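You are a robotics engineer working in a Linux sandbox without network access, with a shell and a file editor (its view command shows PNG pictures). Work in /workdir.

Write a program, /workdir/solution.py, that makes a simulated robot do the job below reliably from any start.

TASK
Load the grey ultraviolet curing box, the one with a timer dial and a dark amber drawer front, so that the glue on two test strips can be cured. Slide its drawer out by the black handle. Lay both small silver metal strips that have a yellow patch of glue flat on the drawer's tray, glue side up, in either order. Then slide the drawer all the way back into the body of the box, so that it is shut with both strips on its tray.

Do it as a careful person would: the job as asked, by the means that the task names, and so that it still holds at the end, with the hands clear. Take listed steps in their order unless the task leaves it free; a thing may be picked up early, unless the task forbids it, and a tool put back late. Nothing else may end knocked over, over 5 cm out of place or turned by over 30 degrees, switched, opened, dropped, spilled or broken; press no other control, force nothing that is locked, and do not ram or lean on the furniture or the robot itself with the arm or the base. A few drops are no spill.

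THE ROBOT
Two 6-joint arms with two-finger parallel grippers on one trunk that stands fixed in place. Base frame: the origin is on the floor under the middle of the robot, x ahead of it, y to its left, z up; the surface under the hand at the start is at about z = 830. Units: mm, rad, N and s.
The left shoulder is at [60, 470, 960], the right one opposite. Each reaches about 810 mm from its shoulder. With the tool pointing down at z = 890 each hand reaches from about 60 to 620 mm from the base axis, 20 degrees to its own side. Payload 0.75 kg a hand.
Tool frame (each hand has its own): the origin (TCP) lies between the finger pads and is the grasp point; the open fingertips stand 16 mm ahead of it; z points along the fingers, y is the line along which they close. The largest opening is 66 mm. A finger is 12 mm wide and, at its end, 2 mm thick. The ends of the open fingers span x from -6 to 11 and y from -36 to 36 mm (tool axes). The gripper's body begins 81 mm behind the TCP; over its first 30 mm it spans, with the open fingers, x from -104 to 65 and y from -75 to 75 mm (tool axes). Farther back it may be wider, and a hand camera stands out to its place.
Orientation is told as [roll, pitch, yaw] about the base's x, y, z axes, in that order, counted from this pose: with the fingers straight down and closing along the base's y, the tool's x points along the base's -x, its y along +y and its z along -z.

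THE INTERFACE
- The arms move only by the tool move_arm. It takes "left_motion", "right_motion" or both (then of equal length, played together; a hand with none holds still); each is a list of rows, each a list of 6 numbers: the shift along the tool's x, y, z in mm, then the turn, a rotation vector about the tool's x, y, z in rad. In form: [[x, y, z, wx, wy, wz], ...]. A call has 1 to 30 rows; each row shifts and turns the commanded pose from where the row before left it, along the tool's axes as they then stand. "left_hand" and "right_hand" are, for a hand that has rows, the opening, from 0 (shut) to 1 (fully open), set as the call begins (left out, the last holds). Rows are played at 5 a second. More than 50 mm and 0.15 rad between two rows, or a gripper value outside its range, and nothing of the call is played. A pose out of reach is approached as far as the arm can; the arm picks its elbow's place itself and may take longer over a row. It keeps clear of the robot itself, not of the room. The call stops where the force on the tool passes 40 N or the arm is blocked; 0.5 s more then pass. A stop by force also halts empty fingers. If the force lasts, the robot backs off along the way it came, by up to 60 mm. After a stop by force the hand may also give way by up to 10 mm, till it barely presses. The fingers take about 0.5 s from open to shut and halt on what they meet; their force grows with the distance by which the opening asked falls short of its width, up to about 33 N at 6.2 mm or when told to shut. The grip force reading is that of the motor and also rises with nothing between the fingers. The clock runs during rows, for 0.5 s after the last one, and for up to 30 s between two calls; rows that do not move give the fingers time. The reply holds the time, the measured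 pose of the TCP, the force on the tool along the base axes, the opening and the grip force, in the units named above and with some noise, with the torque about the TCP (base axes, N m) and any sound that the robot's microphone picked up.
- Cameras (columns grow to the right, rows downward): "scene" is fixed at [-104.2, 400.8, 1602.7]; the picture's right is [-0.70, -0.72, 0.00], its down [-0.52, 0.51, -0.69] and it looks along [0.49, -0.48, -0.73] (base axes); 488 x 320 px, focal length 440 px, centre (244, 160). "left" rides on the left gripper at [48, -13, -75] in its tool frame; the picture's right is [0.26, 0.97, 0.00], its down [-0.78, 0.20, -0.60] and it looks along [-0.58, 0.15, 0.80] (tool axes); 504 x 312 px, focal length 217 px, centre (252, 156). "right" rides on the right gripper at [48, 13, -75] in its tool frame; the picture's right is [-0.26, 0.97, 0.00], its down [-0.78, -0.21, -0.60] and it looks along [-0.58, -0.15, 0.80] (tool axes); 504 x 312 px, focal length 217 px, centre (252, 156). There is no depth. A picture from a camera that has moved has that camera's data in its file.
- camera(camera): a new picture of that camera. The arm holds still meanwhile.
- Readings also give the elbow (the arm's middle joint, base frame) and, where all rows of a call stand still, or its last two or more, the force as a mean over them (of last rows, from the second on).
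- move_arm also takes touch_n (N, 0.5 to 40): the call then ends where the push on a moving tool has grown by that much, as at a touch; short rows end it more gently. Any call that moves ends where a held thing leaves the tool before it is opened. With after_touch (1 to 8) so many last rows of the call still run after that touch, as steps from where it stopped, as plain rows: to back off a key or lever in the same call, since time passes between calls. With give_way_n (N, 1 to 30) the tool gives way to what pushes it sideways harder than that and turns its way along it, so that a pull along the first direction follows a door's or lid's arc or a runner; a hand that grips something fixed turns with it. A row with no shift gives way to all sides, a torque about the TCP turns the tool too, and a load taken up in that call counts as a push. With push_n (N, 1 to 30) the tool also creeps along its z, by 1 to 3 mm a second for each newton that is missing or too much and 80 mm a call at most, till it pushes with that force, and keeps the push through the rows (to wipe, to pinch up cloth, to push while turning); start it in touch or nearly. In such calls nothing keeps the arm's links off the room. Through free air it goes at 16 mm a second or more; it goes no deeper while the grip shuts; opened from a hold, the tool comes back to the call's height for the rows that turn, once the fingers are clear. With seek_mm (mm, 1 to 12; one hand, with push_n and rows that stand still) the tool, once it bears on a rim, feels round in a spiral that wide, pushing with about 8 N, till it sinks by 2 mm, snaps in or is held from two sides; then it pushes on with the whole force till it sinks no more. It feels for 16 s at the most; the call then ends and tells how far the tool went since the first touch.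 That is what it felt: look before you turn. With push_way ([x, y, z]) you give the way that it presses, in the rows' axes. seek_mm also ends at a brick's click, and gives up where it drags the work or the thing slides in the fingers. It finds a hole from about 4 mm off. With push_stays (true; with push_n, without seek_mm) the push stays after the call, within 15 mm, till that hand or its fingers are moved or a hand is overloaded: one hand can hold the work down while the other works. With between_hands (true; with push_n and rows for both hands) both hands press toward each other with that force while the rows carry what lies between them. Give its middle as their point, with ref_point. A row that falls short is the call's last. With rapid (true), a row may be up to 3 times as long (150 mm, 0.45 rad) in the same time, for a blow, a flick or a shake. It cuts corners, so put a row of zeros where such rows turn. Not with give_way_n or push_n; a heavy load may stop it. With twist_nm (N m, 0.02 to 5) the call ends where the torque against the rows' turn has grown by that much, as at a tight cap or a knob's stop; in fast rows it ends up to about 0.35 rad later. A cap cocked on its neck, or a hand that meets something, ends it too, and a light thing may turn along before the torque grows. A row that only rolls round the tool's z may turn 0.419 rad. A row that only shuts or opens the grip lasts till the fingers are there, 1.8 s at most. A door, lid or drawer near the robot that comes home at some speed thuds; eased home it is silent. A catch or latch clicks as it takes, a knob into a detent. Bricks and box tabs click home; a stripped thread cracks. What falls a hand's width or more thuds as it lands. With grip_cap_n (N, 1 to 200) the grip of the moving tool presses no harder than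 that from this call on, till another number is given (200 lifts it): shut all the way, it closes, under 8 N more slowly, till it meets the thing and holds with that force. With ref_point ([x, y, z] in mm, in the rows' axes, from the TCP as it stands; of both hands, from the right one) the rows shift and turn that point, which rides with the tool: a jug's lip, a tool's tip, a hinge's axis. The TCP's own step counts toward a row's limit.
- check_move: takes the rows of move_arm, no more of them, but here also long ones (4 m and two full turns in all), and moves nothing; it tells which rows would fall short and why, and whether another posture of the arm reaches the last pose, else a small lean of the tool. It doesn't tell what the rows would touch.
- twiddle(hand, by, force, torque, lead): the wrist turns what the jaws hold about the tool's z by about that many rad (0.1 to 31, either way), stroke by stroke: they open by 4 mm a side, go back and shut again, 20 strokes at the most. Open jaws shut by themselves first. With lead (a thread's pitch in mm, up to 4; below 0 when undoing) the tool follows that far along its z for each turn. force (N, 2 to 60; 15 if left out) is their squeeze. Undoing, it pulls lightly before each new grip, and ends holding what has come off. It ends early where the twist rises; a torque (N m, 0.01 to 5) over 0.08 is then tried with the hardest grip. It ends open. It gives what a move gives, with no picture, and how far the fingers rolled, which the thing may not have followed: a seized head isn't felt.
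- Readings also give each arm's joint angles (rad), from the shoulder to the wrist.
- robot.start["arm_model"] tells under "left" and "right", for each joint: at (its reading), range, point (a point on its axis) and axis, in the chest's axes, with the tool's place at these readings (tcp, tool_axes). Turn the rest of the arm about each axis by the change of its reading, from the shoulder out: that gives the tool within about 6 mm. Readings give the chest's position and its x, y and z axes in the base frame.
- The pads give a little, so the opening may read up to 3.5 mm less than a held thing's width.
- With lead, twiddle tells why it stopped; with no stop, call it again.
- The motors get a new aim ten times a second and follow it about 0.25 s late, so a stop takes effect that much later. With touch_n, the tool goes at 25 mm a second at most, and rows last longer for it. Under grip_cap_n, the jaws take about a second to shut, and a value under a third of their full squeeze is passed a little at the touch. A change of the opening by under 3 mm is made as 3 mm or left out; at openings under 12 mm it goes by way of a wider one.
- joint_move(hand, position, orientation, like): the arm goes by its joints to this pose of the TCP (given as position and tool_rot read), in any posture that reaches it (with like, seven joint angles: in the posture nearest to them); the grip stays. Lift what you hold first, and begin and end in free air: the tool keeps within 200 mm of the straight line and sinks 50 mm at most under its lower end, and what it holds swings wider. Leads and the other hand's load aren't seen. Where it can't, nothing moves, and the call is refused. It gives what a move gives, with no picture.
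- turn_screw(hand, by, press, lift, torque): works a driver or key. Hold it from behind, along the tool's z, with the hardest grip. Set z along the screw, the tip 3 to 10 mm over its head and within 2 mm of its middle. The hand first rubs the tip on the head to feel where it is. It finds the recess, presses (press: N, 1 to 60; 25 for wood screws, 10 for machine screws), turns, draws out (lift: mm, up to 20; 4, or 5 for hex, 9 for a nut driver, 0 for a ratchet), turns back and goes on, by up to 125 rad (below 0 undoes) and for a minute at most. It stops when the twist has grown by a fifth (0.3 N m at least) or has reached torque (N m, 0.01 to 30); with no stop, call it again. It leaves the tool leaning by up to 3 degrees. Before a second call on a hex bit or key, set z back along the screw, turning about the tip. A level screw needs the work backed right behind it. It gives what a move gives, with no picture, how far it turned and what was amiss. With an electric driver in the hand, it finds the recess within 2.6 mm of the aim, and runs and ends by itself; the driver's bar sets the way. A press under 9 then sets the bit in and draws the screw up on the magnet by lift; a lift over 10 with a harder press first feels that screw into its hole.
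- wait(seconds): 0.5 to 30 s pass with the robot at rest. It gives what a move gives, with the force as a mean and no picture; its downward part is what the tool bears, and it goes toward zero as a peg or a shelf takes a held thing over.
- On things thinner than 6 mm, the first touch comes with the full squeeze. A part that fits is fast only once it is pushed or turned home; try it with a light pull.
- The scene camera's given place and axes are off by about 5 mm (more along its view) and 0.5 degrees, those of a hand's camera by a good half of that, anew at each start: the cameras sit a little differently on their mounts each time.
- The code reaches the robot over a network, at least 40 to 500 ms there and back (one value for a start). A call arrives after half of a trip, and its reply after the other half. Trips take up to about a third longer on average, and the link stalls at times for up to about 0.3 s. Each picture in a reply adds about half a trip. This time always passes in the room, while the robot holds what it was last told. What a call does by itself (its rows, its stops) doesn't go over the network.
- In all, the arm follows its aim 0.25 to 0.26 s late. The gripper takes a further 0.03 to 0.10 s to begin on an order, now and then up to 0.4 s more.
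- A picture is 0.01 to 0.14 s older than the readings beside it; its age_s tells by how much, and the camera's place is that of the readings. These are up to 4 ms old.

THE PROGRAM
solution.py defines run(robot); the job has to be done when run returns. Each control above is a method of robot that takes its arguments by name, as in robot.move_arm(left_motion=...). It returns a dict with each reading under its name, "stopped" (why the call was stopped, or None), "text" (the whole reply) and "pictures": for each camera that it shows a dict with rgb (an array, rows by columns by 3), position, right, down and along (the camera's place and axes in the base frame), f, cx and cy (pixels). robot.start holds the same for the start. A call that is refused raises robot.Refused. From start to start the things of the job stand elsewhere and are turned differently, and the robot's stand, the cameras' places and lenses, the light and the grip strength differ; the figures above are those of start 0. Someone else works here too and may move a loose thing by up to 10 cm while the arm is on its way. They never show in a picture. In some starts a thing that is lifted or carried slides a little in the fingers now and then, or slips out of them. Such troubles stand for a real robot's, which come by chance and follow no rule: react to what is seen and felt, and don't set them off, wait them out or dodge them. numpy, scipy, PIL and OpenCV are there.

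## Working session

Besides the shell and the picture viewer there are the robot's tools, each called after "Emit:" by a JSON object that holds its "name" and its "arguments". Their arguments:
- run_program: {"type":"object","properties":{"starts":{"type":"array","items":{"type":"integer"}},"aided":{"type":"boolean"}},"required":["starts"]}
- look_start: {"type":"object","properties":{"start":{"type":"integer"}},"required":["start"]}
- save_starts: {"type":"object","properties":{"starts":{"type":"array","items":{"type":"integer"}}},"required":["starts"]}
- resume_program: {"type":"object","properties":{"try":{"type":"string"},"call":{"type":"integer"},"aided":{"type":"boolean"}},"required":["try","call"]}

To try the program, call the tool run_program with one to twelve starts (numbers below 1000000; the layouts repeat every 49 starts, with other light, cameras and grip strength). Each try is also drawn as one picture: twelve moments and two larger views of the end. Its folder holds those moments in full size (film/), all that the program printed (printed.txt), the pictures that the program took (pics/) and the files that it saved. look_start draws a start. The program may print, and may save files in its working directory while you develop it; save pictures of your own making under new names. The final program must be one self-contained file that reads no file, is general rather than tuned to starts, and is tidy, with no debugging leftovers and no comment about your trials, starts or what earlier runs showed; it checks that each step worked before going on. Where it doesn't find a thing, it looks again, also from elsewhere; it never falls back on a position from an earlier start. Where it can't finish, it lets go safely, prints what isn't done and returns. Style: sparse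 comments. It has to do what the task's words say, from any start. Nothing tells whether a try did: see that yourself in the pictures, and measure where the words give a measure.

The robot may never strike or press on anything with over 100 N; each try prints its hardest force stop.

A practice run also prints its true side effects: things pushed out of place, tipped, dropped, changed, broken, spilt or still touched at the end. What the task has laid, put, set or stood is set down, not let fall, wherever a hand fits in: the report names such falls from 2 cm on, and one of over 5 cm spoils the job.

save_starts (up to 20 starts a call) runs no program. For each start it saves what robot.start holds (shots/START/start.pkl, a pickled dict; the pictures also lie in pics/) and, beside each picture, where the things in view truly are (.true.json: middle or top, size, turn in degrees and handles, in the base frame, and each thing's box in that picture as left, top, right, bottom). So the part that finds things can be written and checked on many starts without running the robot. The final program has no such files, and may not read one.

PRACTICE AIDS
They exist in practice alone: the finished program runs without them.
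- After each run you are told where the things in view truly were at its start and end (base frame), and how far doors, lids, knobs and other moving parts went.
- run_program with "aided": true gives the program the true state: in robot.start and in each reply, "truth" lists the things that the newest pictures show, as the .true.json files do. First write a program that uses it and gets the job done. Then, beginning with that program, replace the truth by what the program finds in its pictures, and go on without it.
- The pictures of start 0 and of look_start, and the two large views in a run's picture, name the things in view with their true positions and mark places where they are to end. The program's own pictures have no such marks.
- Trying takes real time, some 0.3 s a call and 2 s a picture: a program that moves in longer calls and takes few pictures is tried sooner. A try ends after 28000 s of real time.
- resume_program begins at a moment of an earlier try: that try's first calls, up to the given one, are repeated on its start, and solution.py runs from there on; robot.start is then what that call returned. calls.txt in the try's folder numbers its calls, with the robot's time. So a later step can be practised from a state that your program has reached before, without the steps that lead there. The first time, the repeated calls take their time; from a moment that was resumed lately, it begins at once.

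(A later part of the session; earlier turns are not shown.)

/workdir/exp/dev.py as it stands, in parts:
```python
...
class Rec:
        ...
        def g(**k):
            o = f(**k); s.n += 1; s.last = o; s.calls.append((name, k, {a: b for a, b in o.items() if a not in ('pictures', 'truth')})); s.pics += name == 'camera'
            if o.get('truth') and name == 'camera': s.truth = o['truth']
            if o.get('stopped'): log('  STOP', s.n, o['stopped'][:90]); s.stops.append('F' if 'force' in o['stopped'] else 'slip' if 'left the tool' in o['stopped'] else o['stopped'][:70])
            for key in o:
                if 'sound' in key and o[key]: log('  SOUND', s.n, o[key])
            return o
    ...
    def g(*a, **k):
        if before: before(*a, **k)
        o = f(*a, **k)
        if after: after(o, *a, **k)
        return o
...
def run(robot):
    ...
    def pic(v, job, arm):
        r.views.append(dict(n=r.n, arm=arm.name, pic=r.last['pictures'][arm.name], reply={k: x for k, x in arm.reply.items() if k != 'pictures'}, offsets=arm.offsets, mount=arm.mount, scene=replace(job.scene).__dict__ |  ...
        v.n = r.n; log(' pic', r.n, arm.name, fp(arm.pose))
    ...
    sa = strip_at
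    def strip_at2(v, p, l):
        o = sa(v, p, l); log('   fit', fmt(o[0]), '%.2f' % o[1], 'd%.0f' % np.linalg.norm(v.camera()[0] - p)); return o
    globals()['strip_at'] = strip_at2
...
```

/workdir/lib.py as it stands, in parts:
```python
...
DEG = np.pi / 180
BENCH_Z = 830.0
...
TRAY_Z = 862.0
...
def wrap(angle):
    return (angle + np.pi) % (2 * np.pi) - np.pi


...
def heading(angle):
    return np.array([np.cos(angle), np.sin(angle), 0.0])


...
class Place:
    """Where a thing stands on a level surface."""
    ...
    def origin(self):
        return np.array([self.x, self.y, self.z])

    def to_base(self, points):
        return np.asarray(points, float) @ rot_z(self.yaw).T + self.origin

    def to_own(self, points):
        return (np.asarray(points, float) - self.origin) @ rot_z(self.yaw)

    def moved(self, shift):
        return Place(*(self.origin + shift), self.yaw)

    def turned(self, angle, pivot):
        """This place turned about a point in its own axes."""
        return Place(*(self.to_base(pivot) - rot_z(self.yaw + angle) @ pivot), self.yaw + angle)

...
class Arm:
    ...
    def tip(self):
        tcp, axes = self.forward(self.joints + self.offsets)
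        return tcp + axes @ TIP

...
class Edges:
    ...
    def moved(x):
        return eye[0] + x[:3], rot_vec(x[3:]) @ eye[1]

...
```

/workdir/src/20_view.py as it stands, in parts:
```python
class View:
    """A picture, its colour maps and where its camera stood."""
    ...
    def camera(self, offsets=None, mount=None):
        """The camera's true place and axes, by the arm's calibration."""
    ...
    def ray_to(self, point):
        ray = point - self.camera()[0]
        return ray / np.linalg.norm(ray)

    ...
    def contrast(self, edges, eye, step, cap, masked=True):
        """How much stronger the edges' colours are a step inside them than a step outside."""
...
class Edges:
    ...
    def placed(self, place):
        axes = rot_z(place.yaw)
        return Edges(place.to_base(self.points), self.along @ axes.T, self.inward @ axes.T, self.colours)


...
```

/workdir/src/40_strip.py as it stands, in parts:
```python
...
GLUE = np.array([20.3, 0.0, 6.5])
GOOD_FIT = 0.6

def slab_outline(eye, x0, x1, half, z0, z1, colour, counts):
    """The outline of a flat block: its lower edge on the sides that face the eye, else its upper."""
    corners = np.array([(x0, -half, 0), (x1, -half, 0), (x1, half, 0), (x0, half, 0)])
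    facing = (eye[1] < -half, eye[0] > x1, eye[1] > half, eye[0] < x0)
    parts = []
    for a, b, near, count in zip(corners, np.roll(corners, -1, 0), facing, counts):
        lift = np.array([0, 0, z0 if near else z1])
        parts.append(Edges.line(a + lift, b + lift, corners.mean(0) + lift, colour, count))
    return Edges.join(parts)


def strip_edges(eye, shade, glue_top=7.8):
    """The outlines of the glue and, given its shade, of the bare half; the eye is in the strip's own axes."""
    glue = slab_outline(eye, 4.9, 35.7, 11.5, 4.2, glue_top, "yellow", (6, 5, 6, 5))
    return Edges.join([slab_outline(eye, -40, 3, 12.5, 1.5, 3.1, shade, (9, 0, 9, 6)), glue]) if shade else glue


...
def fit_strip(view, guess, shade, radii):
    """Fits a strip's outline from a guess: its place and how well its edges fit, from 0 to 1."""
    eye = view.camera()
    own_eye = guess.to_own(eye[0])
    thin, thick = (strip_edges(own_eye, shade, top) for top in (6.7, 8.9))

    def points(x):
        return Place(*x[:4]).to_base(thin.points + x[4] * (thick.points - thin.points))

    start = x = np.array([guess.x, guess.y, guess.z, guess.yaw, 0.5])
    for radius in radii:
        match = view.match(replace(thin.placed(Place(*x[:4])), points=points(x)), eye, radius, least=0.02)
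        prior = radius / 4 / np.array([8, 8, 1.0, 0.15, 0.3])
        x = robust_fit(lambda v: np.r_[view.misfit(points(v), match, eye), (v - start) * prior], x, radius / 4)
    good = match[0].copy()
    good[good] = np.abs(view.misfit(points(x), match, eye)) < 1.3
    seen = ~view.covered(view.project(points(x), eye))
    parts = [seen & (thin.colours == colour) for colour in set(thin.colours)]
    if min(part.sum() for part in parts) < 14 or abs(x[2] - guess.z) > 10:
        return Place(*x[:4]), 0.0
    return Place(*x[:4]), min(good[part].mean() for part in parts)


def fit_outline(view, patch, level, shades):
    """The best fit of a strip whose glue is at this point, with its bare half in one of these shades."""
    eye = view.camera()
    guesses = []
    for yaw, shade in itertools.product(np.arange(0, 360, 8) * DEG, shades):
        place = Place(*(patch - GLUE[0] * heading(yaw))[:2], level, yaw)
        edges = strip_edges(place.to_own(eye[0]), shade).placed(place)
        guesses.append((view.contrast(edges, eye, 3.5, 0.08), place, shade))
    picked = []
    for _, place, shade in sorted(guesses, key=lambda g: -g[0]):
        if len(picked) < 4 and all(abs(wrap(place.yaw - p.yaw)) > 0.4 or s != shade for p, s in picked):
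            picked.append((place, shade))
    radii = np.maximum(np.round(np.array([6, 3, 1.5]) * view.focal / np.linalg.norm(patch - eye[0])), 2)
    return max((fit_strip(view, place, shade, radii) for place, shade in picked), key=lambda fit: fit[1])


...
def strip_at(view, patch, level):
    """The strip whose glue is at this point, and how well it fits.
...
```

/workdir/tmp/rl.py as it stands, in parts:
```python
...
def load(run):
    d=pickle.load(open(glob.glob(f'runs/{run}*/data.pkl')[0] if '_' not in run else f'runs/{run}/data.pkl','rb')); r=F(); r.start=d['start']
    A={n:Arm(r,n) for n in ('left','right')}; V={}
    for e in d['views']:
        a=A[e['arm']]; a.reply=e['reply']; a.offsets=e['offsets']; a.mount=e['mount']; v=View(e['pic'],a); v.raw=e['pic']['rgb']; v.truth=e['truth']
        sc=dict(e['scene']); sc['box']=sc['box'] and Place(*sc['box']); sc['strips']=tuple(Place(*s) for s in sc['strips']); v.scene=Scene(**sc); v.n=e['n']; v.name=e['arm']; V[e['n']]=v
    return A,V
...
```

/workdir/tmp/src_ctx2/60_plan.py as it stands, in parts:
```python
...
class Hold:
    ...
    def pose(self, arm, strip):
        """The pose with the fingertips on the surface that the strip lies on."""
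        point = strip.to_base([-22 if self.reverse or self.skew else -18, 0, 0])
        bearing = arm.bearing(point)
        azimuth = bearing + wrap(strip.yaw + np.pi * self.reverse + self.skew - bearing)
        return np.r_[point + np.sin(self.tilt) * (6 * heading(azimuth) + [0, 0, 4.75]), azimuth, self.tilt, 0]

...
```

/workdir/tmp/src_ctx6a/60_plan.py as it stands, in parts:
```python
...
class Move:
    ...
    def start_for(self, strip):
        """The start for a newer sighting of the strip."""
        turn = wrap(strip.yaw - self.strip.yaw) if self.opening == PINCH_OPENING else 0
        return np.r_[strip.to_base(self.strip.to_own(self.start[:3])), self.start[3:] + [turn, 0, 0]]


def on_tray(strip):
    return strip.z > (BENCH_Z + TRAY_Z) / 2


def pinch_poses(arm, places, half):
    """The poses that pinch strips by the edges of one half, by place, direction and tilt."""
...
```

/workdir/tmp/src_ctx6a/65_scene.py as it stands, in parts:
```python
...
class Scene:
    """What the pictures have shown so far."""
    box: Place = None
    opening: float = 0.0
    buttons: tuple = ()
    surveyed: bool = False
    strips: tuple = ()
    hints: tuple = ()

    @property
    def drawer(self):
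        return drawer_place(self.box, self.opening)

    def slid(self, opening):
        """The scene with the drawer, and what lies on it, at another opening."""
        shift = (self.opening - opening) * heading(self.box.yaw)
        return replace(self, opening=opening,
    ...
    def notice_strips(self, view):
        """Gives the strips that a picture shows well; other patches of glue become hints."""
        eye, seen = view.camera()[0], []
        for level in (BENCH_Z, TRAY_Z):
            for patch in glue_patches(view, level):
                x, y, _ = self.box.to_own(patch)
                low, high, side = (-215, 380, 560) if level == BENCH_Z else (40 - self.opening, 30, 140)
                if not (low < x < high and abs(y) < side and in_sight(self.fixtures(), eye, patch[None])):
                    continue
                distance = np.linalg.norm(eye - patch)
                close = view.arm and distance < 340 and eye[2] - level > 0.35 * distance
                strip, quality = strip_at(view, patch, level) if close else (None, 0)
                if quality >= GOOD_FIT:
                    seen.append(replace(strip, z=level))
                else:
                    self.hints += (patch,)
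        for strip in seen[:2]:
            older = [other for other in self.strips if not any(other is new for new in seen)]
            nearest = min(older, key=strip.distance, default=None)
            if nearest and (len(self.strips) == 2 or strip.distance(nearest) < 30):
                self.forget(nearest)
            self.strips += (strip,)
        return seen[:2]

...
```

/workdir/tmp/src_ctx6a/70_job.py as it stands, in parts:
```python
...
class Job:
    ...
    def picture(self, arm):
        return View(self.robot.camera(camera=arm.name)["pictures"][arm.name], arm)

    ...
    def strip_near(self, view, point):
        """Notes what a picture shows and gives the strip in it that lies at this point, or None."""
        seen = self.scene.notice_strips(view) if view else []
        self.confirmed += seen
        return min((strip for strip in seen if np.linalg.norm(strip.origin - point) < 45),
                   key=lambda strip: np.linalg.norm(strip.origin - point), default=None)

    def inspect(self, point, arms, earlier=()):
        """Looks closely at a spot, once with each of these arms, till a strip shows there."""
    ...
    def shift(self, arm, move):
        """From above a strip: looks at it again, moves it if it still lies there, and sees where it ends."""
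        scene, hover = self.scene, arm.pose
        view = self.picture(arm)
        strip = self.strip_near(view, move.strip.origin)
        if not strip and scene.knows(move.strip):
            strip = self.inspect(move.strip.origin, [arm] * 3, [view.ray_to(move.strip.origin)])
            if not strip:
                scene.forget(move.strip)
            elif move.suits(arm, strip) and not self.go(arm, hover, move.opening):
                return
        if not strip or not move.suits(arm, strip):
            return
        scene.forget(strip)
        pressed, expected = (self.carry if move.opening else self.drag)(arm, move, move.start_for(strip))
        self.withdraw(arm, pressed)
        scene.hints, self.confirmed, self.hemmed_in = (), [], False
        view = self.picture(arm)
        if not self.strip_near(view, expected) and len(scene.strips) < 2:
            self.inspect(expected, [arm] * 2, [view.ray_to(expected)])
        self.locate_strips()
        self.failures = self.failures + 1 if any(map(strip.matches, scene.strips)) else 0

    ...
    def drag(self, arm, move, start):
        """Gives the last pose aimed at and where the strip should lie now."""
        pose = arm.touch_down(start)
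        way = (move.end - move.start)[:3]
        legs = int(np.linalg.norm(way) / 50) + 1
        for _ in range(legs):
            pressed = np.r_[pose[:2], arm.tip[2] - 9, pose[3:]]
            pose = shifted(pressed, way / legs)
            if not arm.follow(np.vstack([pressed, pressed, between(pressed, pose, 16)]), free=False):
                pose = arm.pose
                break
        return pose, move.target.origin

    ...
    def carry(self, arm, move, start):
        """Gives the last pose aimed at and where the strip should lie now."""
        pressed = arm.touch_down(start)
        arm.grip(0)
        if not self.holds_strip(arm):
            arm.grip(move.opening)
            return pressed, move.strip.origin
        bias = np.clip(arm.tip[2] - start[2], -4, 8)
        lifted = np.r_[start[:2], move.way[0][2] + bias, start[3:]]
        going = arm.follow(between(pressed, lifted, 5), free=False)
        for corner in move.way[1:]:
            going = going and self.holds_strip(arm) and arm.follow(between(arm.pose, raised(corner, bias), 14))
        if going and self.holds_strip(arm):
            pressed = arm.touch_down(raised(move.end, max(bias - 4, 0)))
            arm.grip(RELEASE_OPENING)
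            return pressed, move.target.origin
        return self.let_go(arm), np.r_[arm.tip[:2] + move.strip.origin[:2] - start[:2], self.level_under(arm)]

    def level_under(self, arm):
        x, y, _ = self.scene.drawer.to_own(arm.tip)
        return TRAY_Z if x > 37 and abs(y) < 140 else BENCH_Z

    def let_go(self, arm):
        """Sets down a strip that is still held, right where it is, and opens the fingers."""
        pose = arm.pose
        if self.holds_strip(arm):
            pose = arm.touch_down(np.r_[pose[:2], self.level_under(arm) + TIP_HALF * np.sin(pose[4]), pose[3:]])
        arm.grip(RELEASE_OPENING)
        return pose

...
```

```bash
cd /workdir && python - <<'E'
p='src/40_strip.py'; s=open(p).read()
a=s.index('def fit_outline')
s=s[:a]+'''def strip_at(view, patch, level, expected):
    """The strip whose glue is at this point, and how well it fits.

    On the tray the bare half may look dark or not stand out at all, so the glue will do for a strip expected there.
    """
    eye = view.camera()
    guesses = []
    for yaw, shade in itertools.product(np.arange(0, 360, 8) * DEG, ("light", "dark")[:1 + (level > BENCH_Z)]):
        place = Place(*(patch - GLUE[0] * heading(yaw))[:2], level, yaw)
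        edges = strip_edges(place.to_own(eye[0]), shade).placed(place)
        guesses.append((view.contrast(edges, eye, 3.5, 0.08), place, shade))
    picked = []
    for _, place, shade in sorted(guesses, key=lambda g: -g[0]):
        if len(picked) < 4 and all(abs(wrap(place.yaw - p.yaw)) > 0.4 or s != shade for p, s in picked):
            picked.append((place, shade))
    radii = np.maximum(np.round(np.array([6, 3, 1.5]) * view.focal / np.linalg.norm(patch - eye[0])), 2)
    fits = [fit_strip(view, place, shade, radii) for place, shade in picked]
    for strip in filter(on_tray, expected):
        shift = patch - strip.to_base(GLUE)
        if np.linalg.norm(shift) < 25:
            place, quality = fit_strip(view, strip.moved(shift), None, radii)
            fits.append((place, GOOD_FIT * (quality > 0.9)))
    return max(fits, key=lambda fit: fit[1])
'''
s=s.replace('''def slab_outline(''','''def on_tray(strip):
    return strip.z > (BENCH_Z + TRAY_Z) / 2


def slab_outline(''',1)
s=s.replace("min(part.sum() for part in parts) < 14","min(part.sum() for part in parts) < 13")
open(p,'w').write(s)

p='src/60_plan.py'; s=open(p).read()
s=s.replace('''def on_tray(strip):
    return strip.z > (BENCH_Z + TRAY_Z) / 2


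''','')
s=s.replace('''self.start[3:] + [turn, 0, 0]]
''','''self.start[3:] + [turn, 0, 0]]

    def let_go_at(self, pose, level):
        """Where the carried strip lies if it leaves the fingers at this pose."""
        place = self.target.turned(pose[3] - self.end[3], self.target.to_own(self.end[:3]))
        return replace(place.moved(pose[:3] - self.end[:3]), z=level)
''')
open(p,'w').write(s)

p='src/65_scene.py'; s=open(p).read()
s=s.replace('''    hints: tuple = ()
''','''    awaited: tuple = ()
    hints: tuple = ()
''',1)
s=s.replace("strip_at(view, patch, level) if close","strip_at(view, patch, level, self.strips + self.awaited) if close")
open(p,'w').write(s)

p='src/70_job.py'; s=open(p).read()
s=s.replace('''        scene.hints, self.confirmed, self.hemmed_in = (), [], False
        view = self.picture(arm)
        if not self.strip_near(view, expected) and len(scene.strips) < 2:
            self.inspect(expected, [arm] * 2, [view.ray_to(expected)])
''','''        scene.awaited, scene.hints, self.confirmed, self.hemmed_in = (expected,), (), [], False
        view = self.picture(arm)
        if not self.strip_near(view, expected.origin) and len(scene.strips) < 2:
            self.inspect(expected.origin, [arm] * 2, [view.ray_to(expected.origin)])
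''')
s=s.replace("return pose, move.target.origin","return pose, move.target")
s=s.replace("return pressed, move.strip.origin","return pressed, move.strip")
s=s.replace("return pressed, move.target.origin","return pressed, move.target")
s=s.replace("return self.let_go(arm), np.r_[arm.tip[:2] + move.strip.origin[:2] - start[:2], self.level_under(arm)]","return self.let_go(arm), move.let_go_at(arm.pose, self.level_under(arm))")
open(p,'w').write(s)

p='exp/dev.py'; s=open(p).read()
s=s.replace("def strip_at2(v, p, l):\n        o = sa(v, p, l)","def strip_at2(v, p, l, e):\n        o = sa(v, p, l, e)")
s=s.replace("strips=[astuple(s) for s in job.scene.strips])","strips=[astuple(s) for s in job.scene.strips], awaited=())")
open(p,'w').write(s)
E
./build.sh exp/dev.py; cat > tmp/t2.py <<'E'
from rl import *
cases=pickle.load(open('tmp/tray.pkl','rb'))
R=[]; rg=np.random.default_rng(0)
for r,n,d,p,c,y in cases:
    v=View.__new__(View); v.__dict__.update(d)
    s,q=strip_at(v,p,TRAY_Z,[Place(*(c[:2]+rg.normal(size=2)*3),TRAY_Z,y+rg.normal()*3*DEG)]); R.append((q,np.linalg.norm((s.origin-c)[:2]),wrap(s.yaw-y)/DEG))
    if q<=GOOD_FIT or abs(R[-1][2])>4: print(r[9:],n,np.array(R[-1]).round(1).tolist(),end=' | ')
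R=np.array(R); g=R[:,0]>=GOOD_FIT
print('\n',len(R),'good',g.sum(),'yaw sd %.2f max %.1f'%(R[g,2].std(),abs(R[g,2]).max()),'pos max %.1f'%R[g,1].max())
E
OMP_NUM_THREADS=1 python tmp/t2.py; grep -n "strip_at\|notice_strips\|\.origin" tmp/sim.py | head -20; awk 'length>120' src/*.py
```

```text
24 147 [0.6, 11.7, 0.6] | 24 150 [0.0, 10.0, 0.1] | 28 170 [0.0, 12.9, -1.9] | 3 142 [0.0, 5.1, -1.5] | 3 147 [0.6, 7.1, -0.9] | 9 121 [0.6, 3.6, 0.0] | 24 167 [0.0, 3.9, 0.1] | 27 150 [0.6, 21.3, 1.4] | 27 153 [0.6, 12.6, 0.8] | 100 156 [0.6, 4.7, 1.6] | 103 76 [0.0, 5.1, -0.7] | 103 79 [0.0, 1.3, -0.6] | 105 74 [0.6, 11.1, 1.0] | 106 118 [0.6, 4.5, -1.4] | 108 108 [0.6, 3.3, 1.2] | 108 111 [0.6, 2.4, -0.0] | 109 97 [0.6, 14.7, 1.8] | 109 100 [0.6, 12.4, 1.7] | 109 100 [0.1, 35.5, 55.3] | 98 129 [0.0, 2.6, -0.7] | 110 100 [0.6, 1.1, 0.0] | 110 103 [0.6, 0.7, 0.2] | 111 104 [0.6, 6.4, -1.4] | 112 121 [0.6, 12.4, -0.1] | 112 167 [0.2, 34.8, -126.4] | 113 64 [0.0, 31.5, -143.5] | 113 116 [0.6, 8.7, 0.3] | 113 118 [0.6, 7.6, -0.2] | 113 118 [0.6, 7.4, 0.3] | 114 56 [0.6, 14.8, 0.7] | 114 111 [0.6, 11.3, 0.4] | 116 121 [0.6, 3.9, 0.7] | 116 124 [0.6, 16.1, 0.9] | 116 126 [0.6, 18.2, 0.5] | 116 128 [0.6, 5.6, 0.6] | 116 130 [0.6, 15.6, 1.1] | 116 132 [0.6, 9.6, 0.7] | 116 146 [0.6, 3.9, 0.5] | 
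 138 good 128 yaw sd 1.32 max 4.0 pos max 22.5
25:        if os.environ.get('V'): print([(*s.scene.box.to_own(p.origin)[:2].round(),round(np.degrees(wrap(p.yaw)))) for p in (m.strip,t,*s.scene.strips)],np.degrees(m.end[3:5]))
48:    d=lambda p:'(%d,%d,%d|%d)'%(*box.to_own(p.origin)[:2],np.degrees(wrap(p.yaw)),np.hypot(p.x-60,p.y+470))
```

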